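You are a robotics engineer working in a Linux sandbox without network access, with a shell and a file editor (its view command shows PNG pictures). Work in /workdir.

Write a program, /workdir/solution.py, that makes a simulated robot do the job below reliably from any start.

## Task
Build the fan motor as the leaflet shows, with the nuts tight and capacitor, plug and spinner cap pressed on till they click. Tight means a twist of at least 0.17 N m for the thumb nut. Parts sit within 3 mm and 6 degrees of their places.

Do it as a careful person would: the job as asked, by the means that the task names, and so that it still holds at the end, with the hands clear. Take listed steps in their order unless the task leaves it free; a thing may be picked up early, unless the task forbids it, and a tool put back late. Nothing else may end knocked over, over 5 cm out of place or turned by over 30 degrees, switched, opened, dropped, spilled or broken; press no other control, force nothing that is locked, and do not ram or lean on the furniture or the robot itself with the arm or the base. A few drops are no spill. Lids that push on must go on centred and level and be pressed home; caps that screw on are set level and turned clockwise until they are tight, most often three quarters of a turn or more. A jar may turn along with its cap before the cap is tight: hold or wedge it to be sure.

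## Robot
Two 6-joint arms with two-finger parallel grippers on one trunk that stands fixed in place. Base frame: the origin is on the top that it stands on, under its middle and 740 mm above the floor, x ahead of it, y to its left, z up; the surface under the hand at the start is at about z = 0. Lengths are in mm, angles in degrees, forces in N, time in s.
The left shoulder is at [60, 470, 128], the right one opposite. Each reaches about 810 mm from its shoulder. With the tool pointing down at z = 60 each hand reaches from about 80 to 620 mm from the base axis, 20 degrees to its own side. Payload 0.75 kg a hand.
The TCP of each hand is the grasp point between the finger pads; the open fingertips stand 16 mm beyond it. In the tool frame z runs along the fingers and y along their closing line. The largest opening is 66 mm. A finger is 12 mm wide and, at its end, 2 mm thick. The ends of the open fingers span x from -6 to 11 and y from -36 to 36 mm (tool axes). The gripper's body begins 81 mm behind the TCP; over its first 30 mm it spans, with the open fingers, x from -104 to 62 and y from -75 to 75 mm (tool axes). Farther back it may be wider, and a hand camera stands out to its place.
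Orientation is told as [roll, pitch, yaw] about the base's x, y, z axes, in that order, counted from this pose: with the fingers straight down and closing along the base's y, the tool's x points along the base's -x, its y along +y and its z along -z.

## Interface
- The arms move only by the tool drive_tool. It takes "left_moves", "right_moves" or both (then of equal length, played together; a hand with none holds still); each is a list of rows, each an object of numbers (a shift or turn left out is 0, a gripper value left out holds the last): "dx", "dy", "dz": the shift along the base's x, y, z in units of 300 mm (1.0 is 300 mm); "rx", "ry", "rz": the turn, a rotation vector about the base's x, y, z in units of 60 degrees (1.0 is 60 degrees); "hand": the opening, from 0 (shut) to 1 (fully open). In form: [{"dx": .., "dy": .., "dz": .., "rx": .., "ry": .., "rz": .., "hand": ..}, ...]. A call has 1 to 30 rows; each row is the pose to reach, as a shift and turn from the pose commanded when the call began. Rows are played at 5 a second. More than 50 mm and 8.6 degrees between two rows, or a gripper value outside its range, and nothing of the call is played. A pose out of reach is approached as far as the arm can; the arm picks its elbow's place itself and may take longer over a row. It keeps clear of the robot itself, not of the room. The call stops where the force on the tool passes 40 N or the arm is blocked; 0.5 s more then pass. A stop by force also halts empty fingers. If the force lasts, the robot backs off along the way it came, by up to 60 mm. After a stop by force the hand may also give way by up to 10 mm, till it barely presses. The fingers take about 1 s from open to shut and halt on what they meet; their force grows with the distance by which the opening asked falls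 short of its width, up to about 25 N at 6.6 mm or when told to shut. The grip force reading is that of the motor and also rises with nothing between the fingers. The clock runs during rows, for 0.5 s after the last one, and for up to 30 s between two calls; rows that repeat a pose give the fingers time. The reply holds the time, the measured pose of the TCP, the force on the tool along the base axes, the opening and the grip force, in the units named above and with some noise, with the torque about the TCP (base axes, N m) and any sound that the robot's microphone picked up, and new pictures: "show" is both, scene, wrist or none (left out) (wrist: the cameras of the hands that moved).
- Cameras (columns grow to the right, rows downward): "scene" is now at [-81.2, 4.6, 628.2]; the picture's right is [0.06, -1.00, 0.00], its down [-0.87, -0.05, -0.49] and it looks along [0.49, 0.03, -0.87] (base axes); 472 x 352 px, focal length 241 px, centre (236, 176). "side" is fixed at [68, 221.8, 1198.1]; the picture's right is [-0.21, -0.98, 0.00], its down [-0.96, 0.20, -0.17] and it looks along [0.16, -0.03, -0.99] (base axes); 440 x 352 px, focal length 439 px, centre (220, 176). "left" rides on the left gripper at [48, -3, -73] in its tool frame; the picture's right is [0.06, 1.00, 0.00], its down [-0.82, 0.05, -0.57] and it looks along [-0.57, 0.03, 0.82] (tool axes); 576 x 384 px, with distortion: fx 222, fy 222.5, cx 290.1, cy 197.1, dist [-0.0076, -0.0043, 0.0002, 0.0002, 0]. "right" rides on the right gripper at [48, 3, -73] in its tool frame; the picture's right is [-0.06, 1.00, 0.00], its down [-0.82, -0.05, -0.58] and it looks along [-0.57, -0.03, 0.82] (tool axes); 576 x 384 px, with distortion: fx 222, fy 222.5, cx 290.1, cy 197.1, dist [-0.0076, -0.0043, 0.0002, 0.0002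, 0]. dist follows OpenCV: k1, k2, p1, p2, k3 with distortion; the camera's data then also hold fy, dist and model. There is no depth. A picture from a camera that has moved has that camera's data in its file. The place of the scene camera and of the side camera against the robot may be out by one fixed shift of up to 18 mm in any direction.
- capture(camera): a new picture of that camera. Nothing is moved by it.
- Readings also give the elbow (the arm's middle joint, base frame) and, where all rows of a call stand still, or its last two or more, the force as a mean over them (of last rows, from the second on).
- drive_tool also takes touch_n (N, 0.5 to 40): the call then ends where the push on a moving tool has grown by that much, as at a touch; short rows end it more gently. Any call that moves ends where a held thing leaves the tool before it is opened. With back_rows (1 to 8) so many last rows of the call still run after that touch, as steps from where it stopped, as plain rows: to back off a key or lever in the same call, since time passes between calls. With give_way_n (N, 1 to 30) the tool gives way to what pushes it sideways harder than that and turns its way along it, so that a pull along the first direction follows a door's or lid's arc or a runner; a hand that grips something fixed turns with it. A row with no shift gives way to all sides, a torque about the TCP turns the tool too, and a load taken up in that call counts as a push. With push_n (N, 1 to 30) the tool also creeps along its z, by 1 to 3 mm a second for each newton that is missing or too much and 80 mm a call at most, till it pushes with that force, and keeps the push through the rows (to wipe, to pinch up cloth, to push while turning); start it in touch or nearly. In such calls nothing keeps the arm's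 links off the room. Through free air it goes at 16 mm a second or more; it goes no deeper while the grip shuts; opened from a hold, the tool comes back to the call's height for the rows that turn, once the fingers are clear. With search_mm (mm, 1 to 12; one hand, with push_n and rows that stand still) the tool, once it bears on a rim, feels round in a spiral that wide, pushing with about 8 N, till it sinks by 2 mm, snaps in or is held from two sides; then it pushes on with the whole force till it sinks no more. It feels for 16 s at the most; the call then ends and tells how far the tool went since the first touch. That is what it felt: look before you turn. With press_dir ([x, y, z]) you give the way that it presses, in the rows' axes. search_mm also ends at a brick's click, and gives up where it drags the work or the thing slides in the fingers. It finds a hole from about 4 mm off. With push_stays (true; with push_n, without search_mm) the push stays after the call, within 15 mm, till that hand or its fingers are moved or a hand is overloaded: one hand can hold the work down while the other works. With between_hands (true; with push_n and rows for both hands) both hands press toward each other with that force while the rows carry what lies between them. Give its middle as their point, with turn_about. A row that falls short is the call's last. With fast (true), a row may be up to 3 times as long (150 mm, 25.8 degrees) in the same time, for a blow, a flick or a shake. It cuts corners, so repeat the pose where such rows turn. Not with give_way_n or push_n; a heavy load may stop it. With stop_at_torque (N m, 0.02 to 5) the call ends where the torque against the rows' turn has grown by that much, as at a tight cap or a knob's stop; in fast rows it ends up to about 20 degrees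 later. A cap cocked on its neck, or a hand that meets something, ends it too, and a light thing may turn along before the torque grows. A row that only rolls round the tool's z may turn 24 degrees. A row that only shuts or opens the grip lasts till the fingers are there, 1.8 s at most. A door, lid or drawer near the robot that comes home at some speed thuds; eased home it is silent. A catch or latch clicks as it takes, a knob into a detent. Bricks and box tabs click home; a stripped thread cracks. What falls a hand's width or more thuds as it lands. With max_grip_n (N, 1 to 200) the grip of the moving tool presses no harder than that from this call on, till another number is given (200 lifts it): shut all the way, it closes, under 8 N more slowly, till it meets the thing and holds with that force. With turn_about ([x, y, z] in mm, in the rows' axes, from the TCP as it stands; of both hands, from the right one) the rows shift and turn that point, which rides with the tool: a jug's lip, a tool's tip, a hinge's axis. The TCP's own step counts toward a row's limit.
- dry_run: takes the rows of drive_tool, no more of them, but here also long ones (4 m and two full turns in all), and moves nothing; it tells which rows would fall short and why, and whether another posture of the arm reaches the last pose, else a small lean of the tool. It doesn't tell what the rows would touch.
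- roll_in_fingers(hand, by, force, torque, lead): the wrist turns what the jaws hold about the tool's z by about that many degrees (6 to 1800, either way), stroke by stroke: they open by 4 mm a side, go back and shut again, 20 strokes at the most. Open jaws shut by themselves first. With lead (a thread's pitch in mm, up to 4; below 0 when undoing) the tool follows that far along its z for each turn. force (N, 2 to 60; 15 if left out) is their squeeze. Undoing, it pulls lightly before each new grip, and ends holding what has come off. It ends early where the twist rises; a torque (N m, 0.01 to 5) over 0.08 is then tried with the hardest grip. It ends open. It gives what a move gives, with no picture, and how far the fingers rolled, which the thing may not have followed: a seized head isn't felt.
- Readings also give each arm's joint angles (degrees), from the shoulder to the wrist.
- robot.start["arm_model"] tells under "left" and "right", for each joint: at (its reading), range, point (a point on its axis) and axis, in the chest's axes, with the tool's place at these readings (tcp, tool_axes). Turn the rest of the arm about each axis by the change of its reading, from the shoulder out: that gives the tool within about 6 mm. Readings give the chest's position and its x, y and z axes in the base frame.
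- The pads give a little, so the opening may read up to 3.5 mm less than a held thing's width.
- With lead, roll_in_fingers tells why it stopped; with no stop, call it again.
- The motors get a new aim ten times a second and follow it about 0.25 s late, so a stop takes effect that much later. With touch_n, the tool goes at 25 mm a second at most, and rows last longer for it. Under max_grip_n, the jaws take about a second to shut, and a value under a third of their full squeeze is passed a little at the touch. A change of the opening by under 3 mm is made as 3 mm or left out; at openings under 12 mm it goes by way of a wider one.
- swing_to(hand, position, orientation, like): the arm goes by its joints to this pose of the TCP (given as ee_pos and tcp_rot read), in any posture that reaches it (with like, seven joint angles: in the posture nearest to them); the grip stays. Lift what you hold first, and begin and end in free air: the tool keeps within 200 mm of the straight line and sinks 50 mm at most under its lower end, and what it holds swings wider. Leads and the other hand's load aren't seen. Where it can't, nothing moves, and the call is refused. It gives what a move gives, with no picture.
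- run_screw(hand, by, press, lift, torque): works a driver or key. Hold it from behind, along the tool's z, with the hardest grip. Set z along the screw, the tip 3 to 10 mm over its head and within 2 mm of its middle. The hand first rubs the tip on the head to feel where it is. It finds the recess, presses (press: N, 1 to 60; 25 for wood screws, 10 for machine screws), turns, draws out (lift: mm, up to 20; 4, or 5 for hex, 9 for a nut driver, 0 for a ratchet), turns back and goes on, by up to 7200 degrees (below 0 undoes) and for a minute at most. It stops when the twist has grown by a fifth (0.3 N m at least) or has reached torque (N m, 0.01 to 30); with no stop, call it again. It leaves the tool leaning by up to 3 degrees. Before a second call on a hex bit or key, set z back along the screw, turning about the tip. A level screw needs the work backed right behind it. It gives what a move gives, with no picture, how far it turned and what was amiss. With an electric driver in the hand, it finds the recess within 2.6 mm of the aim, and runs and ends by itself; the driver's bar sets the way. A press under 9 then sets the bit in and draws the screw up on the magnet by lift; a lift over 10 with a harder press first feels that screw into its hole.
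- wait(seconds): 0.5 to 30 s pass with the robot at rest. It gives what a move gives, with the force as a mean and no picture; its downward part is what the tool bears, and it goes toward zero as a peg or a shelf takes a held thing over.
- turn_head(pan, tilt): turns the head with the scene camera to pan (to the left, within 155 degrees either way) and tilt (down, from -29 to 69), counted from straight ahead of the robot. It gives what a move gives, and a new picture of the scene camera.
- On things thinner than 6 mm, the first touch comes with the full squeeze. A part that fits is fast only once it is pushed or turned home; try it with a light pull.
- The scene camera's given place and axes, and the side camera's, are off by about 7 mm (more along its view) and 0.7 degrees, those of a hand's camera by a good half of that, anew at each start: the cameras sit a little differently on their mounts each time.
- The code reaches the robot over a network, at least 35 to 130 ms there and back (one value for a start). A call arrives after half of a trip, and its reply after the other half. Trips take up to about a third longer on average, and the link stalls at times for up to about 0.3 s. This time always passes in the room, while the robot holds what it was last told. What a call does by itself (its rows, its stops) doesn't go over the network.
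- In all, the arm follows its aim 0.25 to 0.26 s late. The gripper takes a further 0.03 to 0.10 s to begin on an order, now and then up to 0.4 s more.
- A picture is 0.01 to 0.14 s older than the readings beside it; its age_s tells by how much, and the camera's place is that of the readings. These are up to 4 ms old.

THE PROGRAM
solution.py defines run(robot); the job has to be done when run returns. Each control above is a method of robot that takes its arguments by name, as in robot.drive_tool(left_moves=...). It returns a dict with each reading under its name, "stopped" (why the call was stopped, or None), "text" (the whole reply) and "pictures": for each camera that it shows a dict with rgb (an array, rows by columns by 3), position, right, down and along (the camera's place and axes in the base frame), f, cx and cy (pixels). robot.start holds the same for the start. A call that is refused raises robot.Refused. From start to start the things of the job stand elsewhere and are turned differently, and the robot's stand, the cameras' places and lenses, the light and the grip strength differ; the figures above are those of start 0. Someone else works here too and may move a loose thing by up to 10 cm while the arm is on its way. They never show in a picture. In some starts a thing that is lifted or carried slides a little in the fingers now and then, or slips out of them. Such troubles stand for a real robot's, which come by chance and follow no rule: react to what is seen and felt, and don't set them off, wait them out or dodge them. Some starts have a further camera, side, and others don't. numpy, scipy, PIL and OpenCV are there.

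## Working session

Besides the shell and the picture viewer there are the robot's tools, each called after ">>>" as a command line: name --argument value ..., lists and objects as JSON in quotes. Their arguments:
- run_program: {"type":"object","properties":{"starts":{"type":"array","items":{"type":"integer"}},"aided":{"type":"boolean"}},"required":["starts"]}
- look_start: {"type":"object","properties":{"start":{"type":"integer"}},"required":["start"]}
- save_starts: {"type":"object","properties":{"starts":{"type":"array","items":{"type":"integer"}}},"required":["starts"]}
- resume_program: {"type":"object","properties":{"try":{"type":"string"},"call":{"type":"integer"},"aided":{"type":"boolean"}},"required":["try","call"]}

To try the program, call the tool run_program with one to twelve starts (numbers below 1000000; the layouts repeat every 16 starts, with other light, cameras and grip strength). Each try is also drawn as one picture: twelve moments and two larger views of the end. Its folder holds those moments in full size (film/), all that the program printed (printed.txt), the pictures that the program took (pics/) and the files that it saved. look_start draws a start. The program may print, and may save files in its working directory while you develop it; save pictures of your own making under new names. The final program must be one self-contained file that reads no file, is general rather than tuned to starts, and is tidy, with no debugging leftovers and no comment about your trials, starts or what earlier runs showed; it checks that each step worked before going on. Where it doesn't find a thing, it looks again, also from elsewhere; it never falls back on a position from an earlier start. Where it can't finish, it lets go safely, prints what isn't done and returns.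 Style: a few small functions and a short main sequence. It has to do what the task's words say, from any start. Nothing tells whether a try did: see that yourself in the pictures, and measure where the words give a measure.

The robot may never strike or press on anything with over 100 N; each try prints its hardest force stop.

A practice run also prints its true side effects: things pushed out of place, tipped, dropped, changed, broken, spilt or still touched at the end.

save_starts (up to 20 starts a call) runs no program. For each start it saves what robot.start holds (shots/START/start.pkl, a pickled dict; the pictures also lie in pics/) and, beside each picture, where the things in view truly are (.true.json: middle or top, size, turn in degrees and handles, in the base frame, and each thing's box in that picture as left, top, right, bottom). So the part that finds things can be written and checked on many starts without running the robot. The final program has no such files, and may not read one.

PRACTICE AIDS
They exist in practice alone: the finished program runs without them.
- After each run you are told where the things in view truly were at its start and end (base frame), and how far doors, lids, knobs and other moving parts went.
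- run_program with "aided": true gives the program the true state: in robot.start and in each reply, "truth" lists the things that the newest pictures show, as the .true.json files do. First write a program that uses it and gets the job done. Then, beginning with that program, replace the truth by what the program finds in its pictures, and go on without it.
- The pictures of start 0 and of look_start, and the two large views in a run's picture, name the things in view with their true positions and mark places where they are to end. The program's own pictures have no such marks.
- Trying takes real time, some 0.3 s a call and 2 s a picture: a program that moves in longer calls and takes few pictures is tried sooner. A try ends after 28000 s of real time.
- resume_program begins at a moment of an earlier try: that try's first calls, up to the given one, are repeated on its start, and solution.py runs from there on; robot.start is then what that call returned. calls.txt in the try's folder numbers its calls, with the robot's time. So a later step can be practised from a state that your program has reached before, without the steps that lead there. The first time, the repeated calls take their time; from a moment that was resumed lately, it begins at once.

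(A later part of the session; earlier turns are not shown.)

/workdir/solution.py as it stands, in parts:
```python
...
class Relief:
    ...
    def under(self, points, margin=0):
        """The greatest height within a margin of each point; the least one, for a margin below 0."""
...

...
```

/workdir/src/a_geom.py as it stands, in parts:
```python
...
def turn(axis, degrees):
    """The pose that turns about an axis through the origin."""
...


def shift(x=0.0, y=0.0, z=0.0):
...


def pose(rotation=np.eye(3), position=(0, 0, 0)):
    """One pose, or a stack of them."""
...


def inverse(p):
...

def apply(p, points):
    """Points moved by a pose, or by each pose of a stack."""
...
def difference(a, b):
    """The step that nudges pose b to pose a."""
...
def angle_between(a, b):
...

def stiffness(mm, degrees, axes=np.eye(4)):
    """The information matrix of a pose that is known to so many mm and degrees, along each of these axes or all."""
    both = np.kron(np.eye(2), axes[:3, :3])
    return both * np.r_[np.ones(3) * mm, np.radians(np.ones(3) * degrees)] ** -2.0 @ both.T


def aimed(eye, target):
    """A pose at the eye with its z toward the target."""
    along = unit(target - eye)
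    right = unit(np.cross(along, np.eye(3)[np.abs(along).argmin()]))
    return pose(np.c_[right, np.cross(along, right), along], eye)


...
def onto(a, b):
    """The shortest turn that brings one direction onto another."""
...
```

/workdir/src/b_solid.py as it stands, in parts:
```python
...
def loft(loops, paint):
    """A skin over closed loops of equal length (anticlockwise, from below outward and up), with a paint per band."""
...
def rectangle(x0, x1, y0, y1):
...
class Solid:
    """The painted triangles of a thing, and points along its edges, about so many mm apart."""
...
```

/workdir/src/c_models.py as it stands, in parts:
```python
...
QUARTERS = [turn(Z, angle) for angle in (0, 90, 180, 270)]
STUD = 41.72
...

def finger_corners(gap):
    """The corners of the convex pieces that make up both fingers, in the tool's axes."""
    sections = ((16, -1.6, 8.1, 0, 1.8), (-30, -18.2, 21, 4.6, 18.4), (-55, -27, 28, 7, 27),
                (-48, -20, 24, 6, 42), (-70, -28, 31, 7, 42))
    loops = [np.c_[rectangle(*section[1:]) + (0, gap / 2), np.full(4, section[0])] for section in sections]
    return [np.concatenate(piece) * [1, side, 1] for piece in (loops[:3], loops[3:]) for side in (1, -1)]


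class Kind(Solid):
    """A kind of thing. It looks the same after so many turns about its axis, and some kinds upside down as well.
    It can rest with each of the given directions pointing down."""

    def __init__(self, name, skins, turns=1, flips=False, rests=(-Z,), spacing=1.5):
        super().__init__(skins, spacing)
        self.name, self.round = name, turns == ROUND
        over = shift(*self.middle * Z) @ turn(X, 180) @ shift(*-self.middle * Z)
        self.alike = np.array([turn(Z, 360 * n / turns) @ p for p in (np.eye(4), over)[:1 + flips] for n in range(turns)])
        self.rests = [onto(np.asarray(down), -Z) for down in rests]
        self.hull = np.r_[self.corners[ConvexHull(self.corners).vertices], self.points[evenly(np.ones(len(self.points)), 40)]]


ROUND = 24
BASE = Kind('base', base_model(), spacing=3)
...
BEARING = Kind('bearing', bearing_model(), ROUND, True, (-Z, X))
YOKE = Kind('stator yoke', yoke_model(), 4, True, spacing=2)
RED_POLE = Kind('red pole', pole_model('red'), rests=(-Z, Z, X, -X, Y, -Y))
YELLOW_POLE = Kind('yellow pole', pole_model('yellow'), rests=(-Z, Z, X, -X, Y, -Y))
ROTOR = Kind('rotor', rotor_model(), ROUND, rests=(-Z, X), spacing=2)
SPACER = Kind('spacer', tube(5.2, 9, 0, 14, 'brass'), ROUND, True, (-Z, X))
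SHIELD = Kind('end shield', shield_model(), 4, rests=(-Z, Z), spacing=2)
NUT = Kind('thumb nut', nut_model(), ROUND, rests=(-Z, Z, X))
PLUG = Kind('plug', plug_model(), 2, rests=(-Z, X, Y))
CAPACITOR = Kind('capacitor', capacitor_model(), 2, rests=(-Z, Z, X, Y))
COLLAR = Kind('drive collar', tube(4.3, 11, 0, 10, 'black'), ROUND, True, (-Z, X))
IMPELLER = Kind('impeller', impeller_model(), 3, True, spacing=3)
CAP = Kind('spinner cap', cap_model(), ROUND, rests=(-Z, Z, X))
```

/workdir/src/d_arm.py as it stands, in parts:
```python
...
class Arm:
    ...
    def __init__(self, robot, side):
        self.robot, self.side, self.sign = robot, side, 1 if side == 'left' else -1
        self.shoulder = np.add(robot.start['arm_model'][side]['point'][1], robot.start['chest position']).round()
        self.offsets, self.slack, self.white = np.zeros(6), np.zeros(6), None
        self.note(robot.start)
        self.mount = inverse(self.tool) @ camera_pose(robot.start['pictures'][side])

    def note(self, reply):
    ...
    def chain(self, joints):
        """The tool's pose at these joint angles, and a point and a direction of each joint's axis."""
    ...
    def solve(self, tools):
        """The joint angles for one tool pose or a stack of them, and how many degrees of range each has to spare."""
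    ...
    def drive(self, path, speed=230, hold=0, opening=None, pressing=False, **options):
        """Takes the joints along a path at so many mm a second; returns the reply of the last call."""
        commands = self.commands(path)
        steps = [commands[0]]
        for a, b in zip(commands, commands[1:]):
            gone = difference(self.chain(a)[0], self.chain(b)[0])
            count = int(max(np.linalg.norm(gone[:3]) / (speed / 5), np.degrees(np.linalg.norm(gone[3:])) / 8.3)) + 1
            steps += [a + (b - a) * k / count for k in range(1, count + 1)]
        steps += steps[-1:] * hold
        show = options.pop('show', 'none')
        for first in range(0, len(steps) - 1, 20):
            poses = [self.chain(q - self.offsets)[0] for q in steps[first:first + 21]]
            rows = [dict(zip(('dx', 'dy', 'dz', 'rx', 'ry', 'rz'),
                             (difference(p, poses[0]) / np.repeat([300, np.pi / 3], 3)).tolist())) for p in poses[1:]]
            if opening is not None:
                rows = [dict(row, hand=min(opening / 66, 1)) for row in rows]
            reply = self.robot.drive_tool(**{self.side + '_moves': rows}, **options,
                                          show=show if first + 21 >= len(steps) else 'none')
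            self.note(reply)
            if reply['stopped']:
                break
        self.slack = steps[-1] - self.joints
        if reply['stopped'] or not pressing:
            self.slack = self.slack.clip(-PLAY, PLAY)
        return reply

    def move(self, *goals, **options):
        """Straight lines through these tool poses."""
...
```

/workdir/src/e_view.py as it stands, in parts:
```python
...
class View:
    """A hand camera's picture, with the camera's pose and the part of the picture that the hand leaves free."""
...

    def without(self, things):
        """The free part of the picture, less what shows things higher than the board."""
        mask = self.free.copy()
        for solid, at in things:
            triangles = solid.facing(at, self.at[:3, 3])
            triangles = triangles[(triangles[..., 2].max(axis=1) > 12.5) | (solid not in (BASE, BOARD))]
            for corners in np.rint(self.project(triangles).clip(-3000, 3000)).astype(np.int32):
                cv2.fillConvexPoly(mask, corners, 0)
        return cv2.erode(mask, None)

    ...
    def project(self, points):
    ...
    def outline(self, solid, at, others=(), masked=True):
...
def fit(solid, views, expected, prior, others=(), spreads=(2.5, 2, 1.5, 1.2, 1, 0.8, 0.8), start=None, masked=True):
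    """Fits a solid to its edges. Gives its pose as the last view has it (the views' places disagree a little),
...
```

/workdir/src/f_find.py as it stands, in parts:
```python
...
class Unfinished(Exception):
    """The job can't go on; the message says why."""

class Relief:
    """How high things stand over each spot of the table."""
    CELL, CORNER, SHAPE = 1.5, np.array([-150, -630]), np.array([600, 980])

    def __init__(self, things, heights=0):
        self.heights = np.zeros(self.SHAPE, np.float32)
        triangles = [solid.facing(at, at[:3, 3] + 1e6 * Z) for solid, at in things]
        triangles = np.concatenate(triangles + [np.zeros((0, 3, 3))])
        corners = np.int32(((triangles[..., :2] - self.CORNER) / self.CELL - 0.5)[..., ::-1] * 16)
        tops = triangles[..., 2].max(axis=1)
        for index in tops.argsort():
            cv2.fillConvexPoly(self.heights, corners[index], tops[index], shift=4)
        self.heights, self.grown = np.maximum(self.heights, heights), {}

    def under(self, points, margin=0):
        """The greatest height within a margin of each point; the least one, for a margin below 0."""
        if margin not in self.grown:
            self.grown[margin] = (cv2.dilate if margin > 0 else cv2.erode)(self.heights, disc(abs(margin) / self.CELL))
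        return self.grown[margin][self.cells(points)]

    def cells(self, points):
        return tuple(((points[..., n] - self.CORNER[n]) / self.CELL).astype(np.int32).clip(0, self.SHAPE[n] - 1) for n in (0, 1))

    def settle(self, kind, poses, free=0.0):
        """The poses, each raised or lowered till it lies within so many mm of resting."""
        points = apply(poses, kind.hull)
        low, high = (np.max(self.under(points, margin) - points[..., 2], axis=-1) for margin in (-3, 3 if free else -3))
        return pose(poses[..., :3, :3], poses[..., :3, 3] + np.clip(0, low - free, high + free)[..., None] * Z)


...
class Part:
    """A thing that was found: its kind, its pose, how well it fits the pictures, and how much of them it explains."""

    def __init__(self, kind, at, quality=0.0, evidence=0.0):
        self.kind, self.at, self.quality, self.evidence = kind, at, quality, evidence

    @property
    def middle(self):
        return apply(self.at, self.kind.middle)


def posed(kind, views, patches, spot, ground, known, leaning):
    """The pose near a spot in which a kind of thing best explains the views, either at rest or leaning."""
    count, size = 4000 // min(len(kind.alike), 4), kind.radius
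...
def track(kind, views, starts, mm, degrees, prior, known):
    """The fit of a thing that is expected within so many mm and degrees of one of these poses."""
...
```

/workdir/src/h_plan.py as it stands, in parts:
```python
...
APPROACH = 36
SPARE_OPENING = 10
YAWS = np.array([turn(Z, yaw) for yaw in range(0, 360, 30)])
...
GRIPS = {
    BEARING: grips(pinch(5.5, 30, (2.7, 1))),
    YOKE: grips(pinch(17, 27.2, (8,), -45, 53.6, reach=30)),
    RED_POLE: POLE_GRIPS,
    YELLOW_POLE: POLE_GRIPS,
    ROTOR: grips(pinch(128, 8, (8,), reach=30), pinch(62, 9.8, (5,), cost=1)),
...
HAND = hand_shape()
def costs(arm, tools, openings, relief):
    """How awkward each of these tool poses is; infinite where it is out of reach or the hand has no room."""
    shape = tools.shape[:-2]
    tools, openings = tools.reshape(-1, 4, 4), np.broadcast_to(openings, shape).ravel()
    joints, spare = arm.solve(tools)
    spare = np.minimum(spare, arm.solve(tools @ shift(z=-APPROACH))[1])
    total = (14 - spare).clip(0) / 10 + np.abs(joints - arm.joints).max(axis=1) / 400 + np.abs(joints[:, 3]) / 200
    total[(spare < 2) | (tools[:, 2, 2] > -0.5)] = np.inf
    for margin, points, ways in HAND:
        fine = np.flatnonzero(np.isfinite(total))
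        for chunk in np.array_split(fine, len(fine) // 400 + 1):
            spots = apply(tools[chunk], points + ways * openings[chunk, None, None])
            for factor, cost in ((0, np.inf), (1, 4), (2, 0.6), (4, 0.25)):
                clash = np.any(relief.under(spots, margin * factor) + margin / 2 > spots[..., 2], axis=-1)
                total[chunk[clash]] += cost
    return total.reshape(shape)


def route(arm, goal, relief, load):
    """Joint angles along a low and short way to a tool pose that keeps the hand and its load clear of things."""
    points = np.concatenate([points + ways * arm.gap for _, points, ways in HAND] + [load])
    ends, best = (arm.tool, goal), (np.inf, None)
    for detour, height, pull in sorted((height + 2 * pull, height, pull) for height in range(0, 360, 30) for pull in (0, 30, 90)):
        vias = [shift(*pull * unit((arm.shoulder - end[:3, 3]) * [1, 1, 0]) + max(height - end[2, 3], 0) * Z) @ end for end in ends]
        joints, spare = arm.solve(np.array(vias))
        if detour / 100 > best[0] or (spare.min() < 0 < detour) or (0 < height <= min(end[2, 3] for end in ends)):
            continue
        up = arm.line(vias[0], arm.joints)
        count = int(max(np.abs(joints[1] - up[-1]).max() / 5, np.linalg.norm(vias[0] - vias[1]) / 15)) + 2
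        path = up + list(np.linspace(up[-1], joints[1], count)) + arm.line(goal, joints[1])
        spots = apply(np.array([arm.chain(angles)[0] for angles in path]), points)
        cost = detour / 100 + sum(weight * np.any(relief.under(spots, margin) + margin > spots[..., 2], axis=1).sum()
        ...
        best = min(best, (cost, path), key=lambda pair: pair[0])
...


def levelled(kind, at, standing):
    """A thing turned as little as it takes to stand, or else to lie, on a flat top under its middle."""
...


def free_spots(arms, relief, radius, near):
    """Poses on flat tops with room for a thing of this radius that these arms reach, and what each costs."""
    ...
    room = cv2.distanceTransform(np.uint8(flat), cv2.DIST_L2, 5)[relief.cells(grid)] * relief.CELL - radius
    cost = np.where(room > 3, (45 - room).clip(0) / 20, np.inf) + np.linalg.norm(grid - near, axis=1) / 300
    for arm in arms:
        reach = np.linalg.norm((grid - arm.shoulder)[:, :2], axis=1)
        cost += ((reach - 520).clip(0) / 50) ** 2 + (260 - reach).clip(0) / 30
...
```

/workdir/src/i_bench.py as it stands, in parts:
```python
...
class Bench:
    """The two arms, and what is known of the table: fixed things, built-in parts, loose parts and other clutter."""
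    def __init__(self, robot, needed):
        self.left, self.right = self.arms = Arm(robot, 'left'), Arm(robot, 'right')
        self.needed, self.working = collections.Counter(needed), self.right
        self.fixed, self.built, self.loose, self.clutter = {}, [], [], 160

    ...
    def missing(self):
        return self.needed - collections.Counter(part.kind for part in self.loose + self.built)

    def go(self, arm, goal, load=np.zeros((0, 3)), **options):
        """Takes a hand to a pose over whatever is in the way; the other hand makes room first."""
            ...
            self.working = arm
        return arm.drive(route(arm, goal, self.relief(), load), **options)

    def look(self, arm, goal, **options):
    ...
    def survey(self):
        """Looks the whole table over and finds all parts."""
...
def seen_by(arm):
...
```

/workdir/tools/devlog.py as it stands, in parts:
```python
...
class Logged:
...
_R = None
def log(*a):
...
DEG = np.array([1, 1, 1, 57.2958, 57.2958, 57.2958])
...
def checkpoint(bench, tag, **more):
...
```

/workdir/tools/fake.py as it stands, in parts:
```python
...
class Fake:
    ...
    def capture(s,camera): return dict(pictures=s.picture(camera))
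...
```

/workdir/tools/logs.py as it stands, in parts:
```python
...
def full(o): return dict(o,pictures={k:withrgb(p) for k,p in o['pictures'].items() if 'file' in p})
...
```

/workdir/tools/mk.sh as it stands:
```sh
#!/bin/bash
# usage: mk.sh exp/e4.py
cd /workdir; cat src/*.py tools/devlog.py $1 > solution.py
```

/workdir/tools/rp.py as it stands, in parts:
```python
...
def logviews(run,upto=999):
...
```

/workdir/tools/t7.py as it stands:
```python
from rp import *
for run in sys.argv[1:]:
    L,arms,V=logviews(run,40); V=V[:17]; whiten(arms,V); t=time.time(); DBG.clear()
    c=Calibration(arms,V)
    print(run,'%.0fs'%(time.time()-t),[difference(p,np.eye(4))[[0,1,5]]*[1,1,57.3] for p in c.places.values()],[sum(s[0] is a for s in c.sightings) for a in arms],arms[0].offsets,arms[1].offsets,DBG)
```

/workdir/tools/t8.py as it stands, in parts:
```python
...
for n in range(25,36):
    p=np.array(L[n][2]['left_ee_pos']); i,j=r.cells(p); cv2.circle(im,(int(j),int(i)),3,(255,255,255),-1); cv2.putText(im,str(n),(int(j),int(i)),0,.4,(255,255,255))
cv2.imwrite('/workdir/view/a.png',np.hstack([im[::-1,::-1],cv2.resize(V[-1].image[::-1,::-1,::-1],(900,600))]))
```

View /workdir/view/a.png

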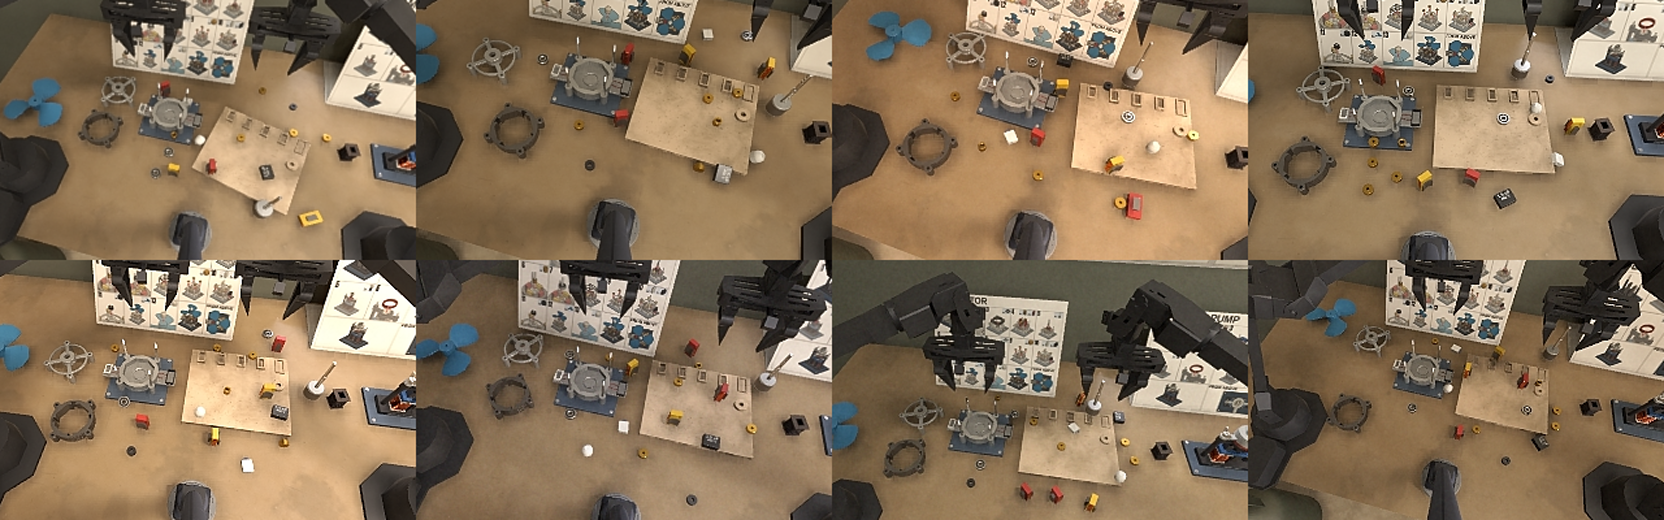

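```bash
cd /workdir
python3 - <<'E'
def sub(p,*pairs):
    s=open(p).read()
    for a,b in pairs:
        assert s.count(a)==1,(p,a,s.count(a)); s=s.replace(a,b)
    open(p,'w').write(s)
open('tools/ed.py','w').write('''def sub(p,*pairs):
    p='/workdir/'+p; s=open(p).read()
    for a,b in pairs:
        assert s.count(a)==1,(p,a,s.count(a)); s=s.replace(a,b)
    open(p,'w').write(s)
def cut(p,a,b,new):
    p='/workdir/'+p; s=open(p).read(); assert s.count(a)==1,(p,a,s.count(a)); i=s.index(a); j=s.index(b,i+1) if b else len(s)
    open(p,'w').write(s[:i]+new+s[j:])
''')
import sys; sys.path.insert(0,'tools')
from ed import *
cut('src/a_geom.py','def stiffness','def aimed','''def stiffness(mm, degrees, axes=np.eye(4), lever=(0, 0, 0)):
    """The information matrix of a pose that is known to so many mm and degrees, along each of these axes or all.
    The lever leads from the pose's origin to the point that this is said of."""
    both = np.kron(np.eye(2), axes[:3, :3])
    both[3:, :3] = np.cross(lever, axes[:3, :3].T).T
    return both * np.r_[np.ones(3) * mm, np.radians(np.ones(3) * degrees)] ** -2.0 @ both.T


''')
cut('src/c_models.py','def finger_corners','class Kind','''def finger_corners(gap):
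    """The corners of the convex pieces that make up both fingers, in the tool's axes."""
    sections = ((16, -1.6, 8.1, 0, 1.8), (-30, -18.2, 21, 4.6, 18.4), (-55, -27, 28, 7, 27),
                (-48, -20, 24, 6, 42), (-70, -28, 31, 7, 42))
    loops = [np.c_[rectangle(*section[1:]) + (0, gap / 2), np.full(4, section[0])] for section in sections]
    return [np.concatenate(piece) * [1, side, 1] for piece in (loops[:3], loops[3:]) for side in (1, -1)]


FINGER = Solid([skin for corners in finger_corners(0)[::2] for skin in loft(corners.reshape(-1, 4, 3)[::-1], 'black')], 50)


''')
sub('src/d_arm.py',("self.offsets, self.slack, self.white = np.zeros(6), np.zeros(6), None","self.offsets, self.slack, self.white, self.load = np.zeros(6), np.zeros(6), None, None"))
s=open('src/d_arm.py').read()+'''
    def call(self, name, **options):
        """One of the robot's own controls, for this hand."""
        self.note(getattr(self.robot, name)(**options))
        return self.reply

    def grip(self, opening, **options):
        return self.call('drive_tool', **{self.side + '_moves': [{'hand': min(opening / 66, 1)}] * 2}, **options)

    def reach(self, goal, point, tolerance=0.4, **options):
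        """Goes to a tool pose and works off what friction leaves of the way, as seen at a point in the tool's axes.
        Small errors go by the wrist alone, which sticks least."""
        self.move(goal, hold=1, **options)
        for _ in range(5):
            tool, pivots, axes = self.chain(self.joints)
            here = apply(tool, point)
            off, slopes = apply(goal, point) - here, np.cross(axes[3:5], here - pivots[3:5]).T
            step = np.linalg.lstsq(slopes, off, rcond=None)[0]
            log('    reach off', off, 'tilt', difference(goal, tool)[3:] * 57.3)
            if self.reply['stopped'] and 'touch_n' in options:
                break
            if np.linalg.norm(slopes @ step) > 3 or np.linalg.norm(off - slopes @ step) > 1.3:
                self.move(goal, hold=1, speed=40)
            elif np.linalg.norm(slopes @ step) > tolerance:
                self.drive([self.joints + np.r_[0, 0, 0, np.degrees(step), 0]], hold=1)
            else:
                break
'''
open('src/d_arm.py','w').write(s)
sub('src/e_view.py',("    def without(self, things):",'''    @property
    def hand(self):
        """The fingers and what they hold, as pairs of solid and pose."""
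        fingers = [(FINGER, self.tool @ np.diag([1, side, 1, 1]) @ shift(y=self.gap / 2)) for side in (1, -1)]
        return fingers + [(self.arm.load.kind, self.tool @ self.arm.load.at)] if self.arm.load else fingers

    def without(self, things):'''))
sub('src/f_find.py',('''class Relief:''','''class Mishap(Exception):
    """A step went wrong in a way that allows another try."""


class Relief:'''))
cut('src/h_plan.py','def levelled','def free_spots','''def resting(kind):
    """The poses in which a kind of thing can be set down with its middle over the origin; the upright ones first."""
    alike = kind.alike[::ROUND // 2] if kind.round else kind.alike
    turned = [rest @ same for rest in kind.rests for same in alike]
    poses = [shift(*-apply(at, kind.middle)[:2], -apply(at, kind.hull)[:, 2].min()) @ at for at in turned]
    return np.array(poses), np.arange(len(poses)) < len(alike)


''')
sub('src/h_plan.py',('''    joints, spare = arm.solve(tools)
    spare = np.minimum(spare, arm.solve(tools @ shift(z=-APPROACH))[1])
    total = (14 - spare).clip(0) / 10 + np.abs(joints - arm.joints).max(axis=1) / 400 + np.abs(joints[:, 3]) / 200
    total[(spare < 2) | (tools[:, 2, 2] > -0.5)] = np.inf
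''','''    total = np.where((tools[:, 2, 2] < -0.55) & (np.abs(tools[:, 2, 1]) < 0.5), 1 + tools[:, 2, 2] + 2 * np.abs(tools[:, 2, 1]), np.inf)
    fine = np.flatnonzero(np.isfinite(total))
    if len(fine):
        joints, spare = arm.solve(tools[fine])
        spare = np.minimum(spare, arm.solve(tools[fine] @ shift(z=-APPROACH))[1])
        total[fine] += np.where(spare < 2, np.inf, (14 - spare).clip(0) / 10)
        total[fine] += np.abs(joints - arm.joints).max(axis=1) / 400 + np.abs(joints[:, 3]) / 200
'''),
('''def route(arm, goal, relief, load):''','''def route(arm, goal, relief):'''),
('''for _, points, ways in HAND] + [load])''','''for _, points, ways in HAND]
                            + ([apply(arm.load.at, arm.load.kind.hull)] if arm.load else []))'''))
sub('src/i_bench.py',("collections.Counter(needed), self.right","collections.Counter(needed), self.left"),
("def go(self, arm, goal, load=np.zeros((0, 3)), **options):","def go(self, arm, goal, **options):"),
("route(arm, goal, self.relief(), load)","route(arm, goal, self.relief())"),
("for part in self.loose + self.built)","for part in self.loose + self.built + [arm.load for arm in self.arms] if part)"))
E
cat > src/j_handle.py <<'E'


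# ---------------------------------------------------------------- picking up and putting down

PADS = np.array([3.25, 0, 12.0])


def pick_costs(arm, kind, at, relief):
    """What it costs to take a part with each of its grips, and the pose, among those that look alike, to take it at."""
    grips = GRIPS[kind]
    table = costs(arm, (at @ kind.alike)[:, None] @ grips.holds, grips.widths + SPARE_OPENING, relief)
    return table.min(axis=0) + grips.costs, at @ kind.alike[table.argmin(axis=0)]


def put_costs(bench, arm, kind, holds, widths, relief, near):
    """What it costs to set a part down for the left hand from each of these holds, and the best pose for each.
    It is laid down only where it can't be stood up, and so that it can be stood up next."""
    rests, upright = resting(kind)
    spots, extra = free_spots({arm, bench.left}, relief, np.linalg.norm(apply(rests[0], kind.hull)[:, :2], axis=1).max(), near)
    places = (spots[:, None] @ YAWS).reshape(-1, 1, 4, 4) @ rests
    onward = np.zeros(places.shape[:2]) + extra.repeat(len(YAWS))[:, None]
    grips = GRIPS[kind]
    halfway = np.abs(grips.leans - 45) < 8
    for number in np.flatnonzero(~upright):
        tools = places[:, number, None] @ grips.holds[halfway]
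        table = [costs(other, tools, grips.widths[halfway] + SPARE_OPENING, relief) for other in bench.arms]
        lying = relief.settle(kind, places[:, number])[:, 2, 3] - places[:, number, 2, 3] < 0.5
        onward[:, number] += np.where(lying, 5 + np.min(table, axis=(0, 2), initial=np.inf), np.inf)
    places, onward = places[np.isfinite(onward)], onward[np.isfinite(onward)]
    table = costs(arm, places[:, None] @ holds, widths + SPARE_OPENING, relief) + onward[:, None]
    return table.min(axis=0), places[table.argmin(axis=0)]


def refit(bench, part, view, mm=5, degrees=6):
    """Updates a loose part from a close view, and tells whether it shows there."""
    kind, known = part.kind, bench.near(part.middle, part)
    prior = stiffness((3, 3, 1), (2, 2, 6), lever=part.middle - part.at[:3, 3])
    fitted = track(kind, [view], part.at[None], mm, degrees, prior, known)
    log('   refit', kind.name, 'share %.2f len %.0f' % (fitted.share, fitted.length), difference(fitted.at, part.at) * DEG)
    dump(view, [(kind, fitted.at)], 'refit')
    if fitted.share < 0.3:
        return False
    part.at = fitted.at
    return True


def check_hold(arm, view):
    """Measures how the part lies in the fingers."""
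    load = arm.load
    expected = view.tool @ load.at
    prior = stiffness((1.5, 0.4, 1), (3, 5, 1.5), view.tool, apply(view.tool, PADS) - expected[:3, 3])
    swung = [view.tool @ shift(*PADS) @ turn(Y, angle) @ shift(*-PADS) @ load.at for angle in (0, -10, 10)]
    fitted = max((fit(load.kind, [view], expected, prior, view.hand[:2], start=at, masked=False) for at in swung),
                 key=lambda fitted: fitted.share)
    log('   hold', load.kind.name, 'gap %.1f share %.2f len %.0f' % (arm.gap, fitted.share, fitted.length), difference(inverse(view.tool) @ fitted.at, load.at) * DEG)
    dump(view, [(load.kind, fitted.at)], 'hold')
    load.at = inverse(view.tool) @ fitted.at


def pick(bench, arm, part, hold, width):
    """Takes a loose part, with the tool at a pose given in the part's axes, and lifts it."""
    opening = width + SPARE_OPENING
    for _ in range(3):
        before = part.middle
        if not refit(bench, part, bench.look(arm, part.at @ hold @ shift(z=-APPROACH), opening=opening)):
            bench.loose.remove(part)
            raise Mishap(f'the {part.kind.name} is no longer where it was')
        if np.linalg.norm(part.middle - before) < 4:
            break
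    arm.reach(part.at @ hold, PADS, 0.8, speed=60)
    arm.grip(0)
    log('   gripped gap %.1f (width %.1f) force %.1f' % (arm.gap, width, arm.reply[arm.side + '_finger_force']))
    if not -5 < arm.gap - width < 2:
        let_go(arm, opening)
        raise Mishap(f'the fingers missed the {part.kind.name}')
    bench.loose.remove(part)
    at = inverse(arm.tool) @ part.at
    arm.load = Part(part.kind, shift(y=-apply(at @ hold, PADS)[1]) @ at)
    arm.move(shift(z=30) @ arm.tool, speed=60, hold=1, show='wrist')
    check_hold(arm, seen_by(arm))


def let_go(arm, opening, back=APPROACH):
    """Opens the hand and draws it back; gives the view from there."""
    arm.grip(opening)
    arm.load = None
    arm.move(arm.tool @ shift(z=-back), speed=70, hold=1, show='wrist')
    return seen_by(arm)


def put_down(bench, arm):
    """Sets the part in a hand down on a free spot that the left hand reaches."""
    load, width = arm.load, arm.gap + 2
    cost, places = put_costs(bench, arm, load.kind, inverse(load.at)[None], width, bench.relief(), arm.tool[:3, 3] * [1, 1, 0])
    log('  put', load.kind.name, 'cost', cost, 'at', places[0][:3, 3], 'axis', places[0][:3, 2])
    if not np.isfinite(cost[0]):
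        raise Unfinished(f'there is no room to put the {load.kind.name} down')
    check_hold(arm, bench.look(arm, shift(z=18) @ places[0] @ inverse(load.at)))
    arm.move(shift(z=-2.5) @ places[0] @ inverse(load.at), speed=20, hold=1, touch_n=5)
    part = Part(load.kind, arm.tool @ load.at)
    log('   down', difference(part.at, places[0]) * DEG, 'force', arm.force)
    part.at = shift(*(part.at - places[0])[:2, 3]) @ places[0]
    bench.loose.append(part)
    if not refit(bench, part, let_go(arm, width + SPARE_OPENING)):
        bench.loose.remove(part)
        raise Mishap(f'the {part.kind.name} did not stay where it was put')


def fetch(bench, kind, place, lean):
    """Gets a part into the left hand, held so that it can go to its place with the hand leaning no more than so
    many degrees. A part that is out of reach or lies on its side is first set down nearer or upright."""
    grips, left = GRIPS[kind], bench.left
    fitting = costs(left, (place @ kind.alike)[:, None] @ grips.holds, grips.widths + 7, bench.relief()).min(axis=0)
    fitting = np.where(grips.leans <= lean, fitting + grips.leans / 12, np.inf)
    log(' fitting', fitting.min(), [(round(c, 1), l, w) for c, l, w in zip(fitting, grips.leans, grips.widths) if c < fitting.min() + 1.5][:8])
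    if not np.isfinite(fitting.min()):
        raise Unfinished(f'the hand has no room to fit the {kind.name}')
    for _ in range(4):
        plans = []
        for part in [part for part in bench.loose if part.kind is kind]:
            relief = bench.relief(but=part)
            picking, poses = pick_costs(left, kind, part.at, relief)
            total = picking + fitting - fitting.min()
            plans.append((total.min(), True, left, part, poses[total.argmin()], total.argmin()))
            for arm in bench.arms if total.min() > 3 else ():
                picking, poses = pick_costs(arm, kind, part.at, relief)
                some = np.argsort(picking)[:min(40, np.isfinite(picking).sum())]
                if len(some):
                    near = part.middle * [1, 1, 0]
                    total = 3 + picking[some] + put_costs(bench, arm, kind, grips.holds[some], grips.widths[some], relief, near)[0]
                    plans.append((total.min(), False, arm, part, poses[some[total.argmin()]], some[total.argmin()]))
        if not plans:
            raise Mishap(f'no {kind.name} is known')
        cost, direct, arm, part, at, grip = min(plans, key=lambda plan: plan[0])
        log(' plan', kind.name, part.middle, 'direct' if direct else 'move', arm.side, 'cost %.1f lean %.0f width %.0f tool tilt %.0f' % (cost, grips.leans[grip], grips.widths[grip], angle_between((at @ grips.holds[grip])[:3, 2], -Z)), [round(p[0], 1) for p in plans])
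        if not np.isfinite(cost):
            raise Unfinished(f'the hand has no room to take the {kind.name}')
        part.at = at
        pick(bench, arm, part, grips.holds[grip], grips.widths[grip])
        if direct:
            return
        put_down(bench, arm)
    raise Mishap(f'the {kind.name} could not be brought within reach')
E
cat > src/k_build.py <<'E'


# ---------------------------------------------------------------- building

# A step gives the part, its place on the base, the built-in part that guides it, how far above its place it meets
# a rim that it has to pass, the force that it needs and how far the hand may lean.
Step = collections.namedtuple('Step', 'kind place guide rims press lean', defaults=(0, 15))
STEPS = [
    Step(BEARING, shift(z=24.1), None, (2,)),
    Step(YOKE, shift(z=40.1), None, (67.9,)),
    *[Step(kind, turn(Z, angle) @ shift(32.6, 0, 28.6), YOKE, (37.5, 26.1), lean=8)
      for kind, angle in ((RED_POLE, 90), (RED_POLE, 270), (YELLOW_POLE, 0), (YELLOW_POLE, 180))],
    Step(ROTOR, shift(z=24.1), BEARING, (42, 9)),
    Step(SPACER, shift(z=69.4), ROTOR, (96.7, 47.3)),
    Step(BEARING, shift(z=83.4), ROTOR, (82.7, 33.3)),
    Step(SHIELD, shift(z=66.1), None, (78, 41.9, 4)),
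    *[Step(NUT, quarter @ shift(STUD, STUD, 97.2), None, (10.8,), lean=0) for quarter in QUARTERS],
    Step(PLUG, shift(0, 85, 24.1), None, (9,), 25, 8),
    Step(CAPACITOR, shift(0, -85, 24.1), None, (8.5,), 25, 8),
    Step(COLLAR, shift(z=116.7), ROTOR, (49.4,)),
    Step(IMPELLER, shift(z=126.7), ROTOR, (39.4,)),
    Step(CAP, shift(z=152.2), ROTOR, (13.9,), 25, 8),
]


def drift(bench, view):
    """The small move that takes the motor from where it is kept to where this view shows it."""
    base, others = bench.fixed[BASE], view.hand + bench.near(bench.fixed[BASE][:3, 3])
    others = [(kind, at) for kind, at in others if kind is not BASE]
    fitted = fit(BASE, [view], base, stiffness(1.2, 0.3, lever=view.at[:3, 3] - base[:3, 3]), others)
    log('   base share %.2f len %.0f' % (fitted.share, fitted.length), difference(fitted.at, base) * DEG)
    dump(view, [(BASE, fitted.at)], 'base', others)
    return fitted.at @ inverse(base)


def refit_built(bench, part, view, moved, prior):
    """The fit of a built-in part, in the axes that the motor is kept in."""
    others = view.hand + [(kind, moved @ at) for kind, at in bench.near(part.middle, part)]
    fitted = fit(part.kind, [view], moved @ part.at, prior, others)
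    log('   built', part.kind.name, 'share %.2f len %.0f' % (fitted.share, fitted.length), difference(fitted.at, moved @ part.at) * DEG)
    dump(view, [(part.kind, fitted.at)], 'built', others)
    return fitted._replace(at=inverse(moved) @ fitted.at)


def place_of(bench, step):
    """Where a step's part belongs, going by how its guide sits."""
    guide = next((part for part in bench.built if part.kind is step.guide), None)
    if not guide:
        return bench.fixed[BASE] @ step.place
    nominal = bench.fixed[BASE] @ next(other.place for other in STEPS if other.kind is step.guide)
    leaning = onto(Z, guide.at[:3, 2] * np.sign(guide.at[2, 2])) if step.guide is ROTOR else np.eye(4)
    foot = np.r_[guide.at[:2, 3], nominal[2, 3]]
    return shift(*foot) @ leaning @ shift(*-nominal[:3, 3]) @ bench.fixed[BASE] @ step.place


def aim(bench, step, view):
    """The place of a step's part as this view has it."""
    check_hold(bench.left, view)
    moved = drift(bench, view)
    for guide in [part for part in bench.built if part.kind is step.guide][:1]:
        guide.at = refit_built(bench, guide, view, moved, stiffness(0.4, (1.5, 1.5, 0.5) if guide.kind is ROTOR else 0.4)).at
    return moved @ place_of(bench, step)


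def insert(bench, step):
    """Takes the part in the left hand to its place."""
    arm, load = bench.left, bench.left.load
    place = place_of(bench, step)
    tools = place @ step.kind.alike @ inverse(load.at)
    over = arm.solve(shift(z=step.rims[0] + 15) @ tools)[1]
    turned = step.kind.alike[np.argmin(costs(arm, tools, arm.gap + 8, bench.relief()).clip(0, 50) + (10 - over).clip(0) / 5 + 20 * tools[:, 2, 2])]
    for height in (step.rims[0] + 16, step.rims[0] + 8):
        view = bench.look(arm, place @ shift(z=height) @ turned @ inverse(load.at))
        place = aim(bench, step, view)

    def offset():
        return difference(inverse(place) @ arm.tool @ load.at @ inverse(turned), np.eye(4)) * DEG

    def tool_at(height):
        return place @ shift(z=height) @ turned @ inverse(load.at)

    foot = (load.at @ inverse(turned))[:3, 3]
    for number, rim in enumerate(step.rims):
        if number == 0:
            arm.reach(tool_at(rim + 2.5), foot, speed=40)
        log('  over rim', rim, offset())
        end = step.rims[number + 1] - 5 if number + 1 < len(step.rims) else -2
        end = max(end, -2)
        for _ in range(3):
            arm.move(shift(*apply(tool_at(end), foot) - apply(arm.tool, foot)) @ arm.tool, speed=25, hold=1, touch_n=7)
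            log('  went', offset(), 'force', arm.force, (arm.reply['stopped'] or '')[:40])
            if offset()[2] < max(end + 3, 1.2):
                break
            arm.call('drive_tool', left_moves=[{}] * 2, push_n=8, search_mm=3, press_dir=list(-place[:3, 2]), show='wrist')
            log('  searched', offset(), 'force', arm.force, arm.reply['stopped'], arm.reply.get('the left tool went since the first touch'), arm.reply.get('sound'))
            check_hold(arm, seen_by(arm))
            arm.slack = np.zeros(6)
            if offset()[2] < max(end + 3, 1.2):
                break
        else:
            break
    if step.press:
        arm.call('drive_tool', left_moves=[{}] * 12, push_n=step.press, press_dir=list(-place[:3, 2]), show='wrist')
        log('  pressed', offset(), 'force', arm.force, arm.reply['stopped'], [line for line in arm.reply['text'].split('\n') if 'sound' in line or 'click' in line])
        check_hold(arm, seen_by(arm))
    if step.kind is NUT:
        for _ in range(3):
            arm.call('roll_in_fingers', hand='left', by=1500, lead=1.0, torque=0.25)
            log('  rolled', offset(), arm.reply['text'].replace('\n', ' | ')[-900:])
            dump(View(arm, arm.robot.capture(camera='left')['pictures']['left']), [(NUT, place)], 'nut')
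            if arm.reply['stopped']:
                break
    height = offset()[2]
    part = Part(step.kind, place_of(bench, step) @ turned)
    bench.built.append(part)
    view = let_go(arm, arm.gap + 9, 30)
    part.at = refit_built(bench, part, view, drift(bench, view), stiffness(1.5, 2)).at
    log(' RESULT', step.kind.name, 'height %.1f' % height, difference(inverse(bench.fixed[BASE] @ step.place) @ part.at @ inverse(turned), np.eye(4)) * DEG)
    arm.move(shift(z=max(step.rims[0] - 15, 5)) @ arm.tool, speed=100)
E
cat >> tools/devlog.py <<'E'
_ND = [0]
def dump(view, items, tag, others=None):
    if _R is None: return
    _ND[0] += 1; s, a = items[0]; sc = 3 if s.radius < 40 else 2 if s.radius < 80 else 1.25
    im = cv2.resize(cv2.convertScaleAbs(view.image[..., ::-1], alpha=1.25), None, fx=sc, fy=sc, interpolation=cv2.INTER_CUBIC)
    idx = view.outline(s, a, view.hand[:2] if others is None else others, False)[0]; uv = (view.project(apply(a, s.points[idx])) + 0.5) * sc - 0.5
    for u, v in uv.clip(-99, 9999): cv2.circle(im, (int(u * 16), int(v * 16)), 7, (0, 255, 0), -1, cv2.LINE_AA, 4)
    c = np.median(uv, axis=0) if len(uv) else np.array([288, 192]) * sc
    im = np.ascontiguousarray(cv2.getRectSubPix(im, (400, 400), tuple(np.float64(c.round().clip(0, 2000) + .5)))[::-1, ::-1])
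    cv2.putText(im, f'{_R.n} {tag} {s.name}', (4, 16), 0, .55, (255, 255, 255), 2); _os.makedirs('d', exist_ok=True); cv2.imwrite(f'd_{_ND[0]:03d}_{tag}.jpg', im)
E
sed -i "s/_os.makedirs('d', exist_ok=True); //" tools/devlog.py
cat > exp/e7.py <<'E'
NEEDED = [s.kind for s in STEPS]
def run(robot):
    r = Logged(robot); bench = Bench(r, NEEDED); t = _time.process_time()
    bench.survey()
    for p in bench.loose: log(p.kind.name, p.middle, 'q %.2f' % p.quality, 'tilt %.0f' % angle_between(p.at[:3, 2], Z))
    checkpoint(bench, 'survey')
    for n in ORDER(robot):
        step = STEPS[n]; log('STEP', n, step.kind.name, 'cpu %.0f' % (_time.process_time() - t))
        for attempt in range(2):
            try:
                fetch(bench, step.kind, place_of(bench, step), step.lean); insert(bench, step); checkpoint(bench, f's{n}'); break
            except Mishap as e: log('MISHAP', e)
            except Unfinished as e:
                log('UNFINISHED', e)
                if any(a.load for a in bench.arms): return
                break
    print('calls', r.n, 'cpu %.0f' % (_time.process_time() - t))
def ORDER(robot): return range(19)
E
time python3 tools/dry.py exp/e7.py 0; grep -v "spot\|reach off" /tmp/dry0/dev.txt | cut -c1-220 | head -90
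```

```text
calls 738 cpu 187
calls 726 pics 208 t 1448.999999999998
[74 247s] impeller [391.14 541.85  16.84] q 1.25 tilt 1
[74 247s] stator yoke [189.19 282.19  12.63] q 1.04 tilt 0
[74 247s] end shield [403.24 281.91  20.57] q 1.10 tilt 1
[74 247s] rotor [ 490.86 -216.74   68.2 ] q 1.08 tilt 0
[74 247s] red pole [174.67 -85.48  26.81] q 1.17 tilt 1
[74 247s] red pole [446.84 147.86  24.57] q 1.15 tilt 0
[74 247s] yellow pole [161.7   15.26  26.27] q 1.17 tilt 1
[74 247s] yellow pole [ 319.23 -326.12   26.44] q 1.11 tilt 1
[74 247s] thumb nut [139.83 134.62   6.73] q 1.30 tilt 0
[74 247s] thumb nut [251.52 136.01  16.82] q 1.27 tilt 0
[74 247s] thumb nut [172.93  76.44   5.99] q 1.25 tilt 0
[74 247s] thumb nut [205.3  133.39   6.6 ] q 1.24 tilt 0
[74 247s] spacer [254.8   71.34  15.67] q 1.21 tilt 0
[74 247s] capacitor [ 138.17 -157.      7.48] q 1.45 tilt 90
[74 247s] bearing [ 336.89 -165.84   13.42] q 1.25 tilt 0
[74 247s] bearing [417.56  70.46   3.34] q 1.29 tilt 0
[74 247s] plug [ 235.69 -276.5    17.69] q 1.24 tilt 54
[74 247s] drive collar [ 481.57 -300.31    3.85] q 1.28 tilt 0
[74 247s] spinner cap [ 368.49 -245.17   24.69] q 1.15 tilt 83
[74 247s] STEP 0 bearing cpu 51
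[74 247s]  fitting 0.3826983780217807 [(np.float64(1.0), np.float64(7.5), np.int64(30)), (np.float64(0.4), np.float64(0.0), np.int64(30)), (np.float64(0.4), np.float64(0.0), np.int64(30)), (np.float64(0.4), np.float64(0.
[74 247s]  plan bearing [ 336.89 -165.84   13.42] move right cost 4.5 lean 8 width 30 tool tilt 8 [np.float64(inf), np.float64(4.5), np.float64(5.2), np.float64(9.3), np.float64(20.7)]
[75 251s]    refit bearing share 0.79 len 451 [-0.25  0.45 -0.03 -0.17  0.2  -0.52]
[82 261s]    gripped gap 29.0 (width 30.0) force 0.1
[83 262s]    hold bearing gap 29.0 share 0.83 len 667 [-0.    0.47 -0.   -0.73 -0.2   0.18]
[83 262s]   put bearing cost [1.13] at [110. -48.   0.] axis [-0.  0.  1.]
[85 269s]    hold bearing gap 29.0 share 0.81 len 666 [ 0.03 -0.05 -0.06  0.34  0.06  0.08]
[86 271s]    down [  1.09  -4.37 -11.48  -1.09   0.2   -0.03] force [-0.4  0.5 -0.8]
[88 274s]    refit bearing share 0.67 len 526 [-0.58  0.19 -8.71 -0.28  2.25 -0.11]
[88 274s]  plan bearing [417.56  70.46   3.34] direct left cost 5.2 lean 0 width 30 tool tilt 0 [np.float64(5.2), np.float64(9.3), np.float64(21.2), np.float64(inf)]
[92 290s]    refit bearing share 0.82 len 590 [ 0.03  0.03  0.14 -0.02 -0.14  1.77]
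[99 299s]    gripped gap 29.0 (width 30.0) force 0.0
[100 301s]    hold bearing gap 29.0 share 0.23 len 636 [-0.36 -0.8   0.69  1.51 -0.02  0.27]
[102 307s]    hold bearing gap 29.0 share 0.25 len 624 [-3.15 -0.8   0.45  1.54 -8.49 -0.02]
[102 307s]    base share 0.71 len 4698 [-0.04  0.07  0.06 -0.04 -0.02  0.01]
[103 310s]    hold bearing gap 29.0 share 0.76 len 620 [ 3.27 -2.05 -0.85 -0.69  7.63  2.32]
[103 310s]    base share 0.73 len 4513 [-0.05  0.08  0.07 -0.05 -0.01 -0.01]
[109 317s]   over rim 2 [-0.91 -0.47  9.47 -0.49 -0.63 -0.11]
[110 318s]   went [ -0.74   4.09 -11.17   0.42   0.04  -0.11] force [-0.3  0.6 -0.2] 
[112 321s]    base share 0.70 len 4369 [-0.04  0.05  0.06 -0.04 -0.02  0.  ]
[112 321s]    built bearing share 0.19 len 561 [ 2.88  0.71  2.52  0.04 -0.64  0.07]
[112 321s]  RESULT bearing height -11.2 [ 2.88  0.71  2.52  0.04 -0.64  0.07]
[113 322s] STEP 1 stator yoke cpu 62
[113 322s]  fitting 0.3570240935108116 [(np.float64(1.7), np.float64(15.0), np.float64(27.2)), (np.float64(1.6), np.float64(15.0), np.float64(27.2)), (np.float64(1.0), np.float64(7.5), np.float64(27.2)), (np.float64(1.1)
[113 322s]  plan stator yoke [189.19 282.19  12.63] direct left cost 0.1 lean 0 width 27 tool tilt 0 [np.float64(0.1)]
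[115 327s]    refit stator yoke share 0.73 len 2123 [-0.    0.03  0.02 -0.04  0.05  0.06]
[122 335s]    gripped gap 26.3 (width 27.2) force 0.0
[123 337s]    hold stator yoke gap 26.3 share 0.24 len 1814 [ 0.5  -1.61 -1.48  2.02  0.78  0.59]
[125 344s]    hold stator yoke gap 26.3 share 0.24 len 1733 [ 0.02 -0.5   0.27 -0.44  0.13 -0.4 ]
[125 344s]    base share 0.69 len 1827 [ 0.04 -0.02  0.07 -0.05 -0.    0.01]
[126 345s]    hold stator yoke gap 26.3 share 0.67 len 1674 [-0.53 -2.07  1.18 -1.57 -0.9  -0.2 ]
[126 345s]    base share 0.69 len 1911 [ 0.03 -0.03  0.12 -0.04 -0.02 -0.02]
[132 352s]   over rim 67.9 [-1.06  0.1  75.34 -0.76 -0.28 -0.23]
[134 357s]   went [ -0.4    3.55 -11.15   0.13   0.42   0.02] force [-0.3  0.6 -0.2] 
[136 360s]    base share 0.64 len 2222 [-0.01  0.05  0.03 -0.03 -0.02  0.  ]
[136 360s]    built stator yoke share 0.12 len 1709 [-0.72  0.26 -1.23 -1.94  2.38  0.25]
[136 360s]  RESULT stator yoke height -11.1 [-0.72  0.27 -1.23 -1.94  2.38  0.26]
[137 361s] STEP 2 red pole cpu 66
[137 361s]  fitting 0.11593155422943498 [(np.float64(0.8), np.float64(7.5), np.float64(13.2)), (np.float64(1.0), np.float64(7.5), np.float64(13.2)), (np.float64(0.1), np.float64(0.0), np.float64(13.2)), (np.float64(0.3),
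[137 361s]  plan red pole [174.67 -85.48  26.81] direct left cost 0.4 lean 0 width 13 tool tilt 1 [np.float64(0.4), np.float64(5.8), np.float64(5.0)]
[139 367s]    refit red pole share 0.70 len 558 [ 0.09  0.04 -0.18  0.24 -0.08  0.05]
[146 375s]    gripped gap 26.7 (width 13.2) force 0.0
[148 378s] MISHAP the fingers missed the red pole
[148 378s]  fitting 0.21233582593238454 [(np.float64(0.9), np.float64(7.5), np.float64(13.2)), (np.float64(0.9), np.float64(7.5), np.float64(13.2)), (np.float64(0.2), np.float64(0.0), np.float64(13.2)), (np.float64(0.2),
[148 378s]  plan red pole [174.73 -85.55  26.63] direct left cost 0.0 lean 0 width 13 tool tilt 1 [np.float64(0.0), np.float64(5.7), np.float64(5.1)]
[149 380s]    refit red pole share 0.70 len 505 [-0.02  0.01 -0.06  0.04  0.   -0.01]
[156 391s]    gripped gap 12.4 (width 13.2) force 0.0
[157 393s]    hold red pole gap 12.4 share 0.28 len 637 [ 0.   -3.33 -0.04  3.36  0.06  0.35]
[159 399s]    hold red pole gap 12.4 share 0.71 len 569 [-0.    0.59 -0.06 -3.13 -0.17 -0.37]
[159 399s]    base share 0.58 len 2413 [ 0.01  0.09  0.01 -0.   -0.07 -0.  ]
[159 399s]    built stator yoke share 0.26 len 1543 [-0.34  1.26 -0.56 -0.88 -0.37  0.31]
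[160 401s]    hold red pole gap 12.4 share 0.71 len 548 [ 0.09  0.12 -0.18 -0.24  0.02  0.09]
[160 401s]    base share 0.61 len 2240 [ 0.    0.11  0.02 -0.02 -0.08 -0.  ]
[160 401s]    built stator yoke share 0.24 len 1505 [ 0.09  0.37 -0.78 -0.29 -0.45 -0.03]
[166 409s]   over rim 37.5 [-1.35 -1.99 48.97 -0.55  1.01  0.07]
[167 411s]   went [ 1.13  3.27 12.24  0.18  0.16  0.06] force [-0.3  0.6 -0.2] 
[167 411s]   over rim 26.1 [ 1.13  3.27 12.24  0.18  0.16  0.06]
[168 413s]   went [  3.81   0.99 -10.79   0.92  -0.7    0.06] force [-0.3  0.6 -0.2] 
[170 416s]    base share 0.64 len 2439 [-0.01  0.12  0.04 -0.03 -0.08  0.01]
[170 416s]    built red pole share 0.30 len 464 [ 0.28  1.25 -0.84 -1.39 -2.9   1.19]
[170 416s]  RESULT red pole height -10.8 [ 3.16  0.7  -0.84 -2.9   1.39  1.19]
[171 417s] STEP 3 red pole cpu 71
[171 417s]  fitting 0.03568519869393019 [(np.float64(0.7), np.float64(7.5), np.float64(13.2)), (np.float64(1.1), np.float64(7.5), np.float64(13.2)), (np.float64(0.0), np.float64(0.0), np.float64(13.2)), (np.float64(0.4),
[171 417s]  plan red pole [446.84 147.86  24.57] move left cost 5.1 lean 15 width 13 tool tilt 15 [np.float64(6.3), np.float64(5.1)]
[173 424s]    refit red pole share 0.86 len 321 [ 0.16  0.03  0.08  0.01 -0.13  0.2 ]
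[180 433s]    gripped gap 12.3 (width 13.2) force 0.0
[181 435s]    hold red pole gap 12.3 share 0.50 len 423 [-0.17 -3.97  0.04  2.66 -0.18  0.47]
[181 435s]   put red pole cost [1.11] at [277.95 287.97   0.  ] axis [-0. -0.  1.]
[183 442s]    hold red pole gap 12.3 share 0.71 len 395 [ 0.18  1.21  0.07 -2.09  0.19 -0.04]
[184 443s]    down [-3.19  3.17 -9.01  0.6   1.03  0.12] force [-0.3  0.6 -0.2]
real	3m7.732s
user	3m7.017s
sys	0m0.548s
```

```bash
cd /workdir; python3 - <<'E'
import sys,pickle; sys.path.insert(0,'tools')
from ed import *
sub('src/h_plan.py',("np.linalg.norm(grid - near, axis=1) / 300\n","np.linalg.norm(grid - near, axis=1) / 300\n    cost += sum(relief.under(grid, margin) > 95 for margin in (60, 110))\n"))
sub('src/j_handle.py',("[(round(c, 1), l, w) for c, l, w in zip(fitting, grips.leans, grips.widths) if c < fitting.min() + 1.5][:8])","grips.leans[fitting.argmin()], grips.widths[fitting.argmin()], grips.costs[fitting.argmin()])"),
("[round(p[0], 1) for p in plans]","np.array([p[0] for p in plans])"))
F={s:pickle.load(open(f'shots/{s}/start.pkl','rb'))['left_ee_pos'][:2] for s in (0,1,2,4,5,6,7,8,9,10,11,12,13,14,15)}
open('tools/devlog.py','a').write(f'_FP = {F}\ndef which(robot): return min(_FP, key=lambda s: np.linalg.norm(np.subtract(_FP[s], robot.start["left_ee_pos"][:2])))\n')
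print(F)
sub('exp/e7.py',("def ORDER(robot): return range(19)","def ORDER(robot): return {0: (0, 1, 2, 3, 4, 5), 1: (0, 6, 7, 8, 16, 17, 18), 4: (14, 15, 0, 1, 9), 6: (1, 9, 10, 11), 8: (0, 1, 2, 6, 7), 13: (9, 10, 14, 15)}[which(robot)]"))
E
tools/mk.sh exp/e7.py; python3 -c "import ast;ast.parse(open('solution.py').read())"
```

```text
{0: [340.1, 102.3], 1: [340.1, 100.8], 2: [342.8, 91.7], 4: [330.0, 128.9], 5: [353.8, 350.1], 6: [337.8, 108.3], 7: [308.3, 173.9], 8: [312.6, 167.1], 9: [311.7, 168.6], 10: [344.0, 86.4], 11: [345.8, 78.7], 12: [345.6, 235.8], 13: [342.3, 94.2], 14: [396.1, 470.5], 15: [339.5, 245.5]}
```

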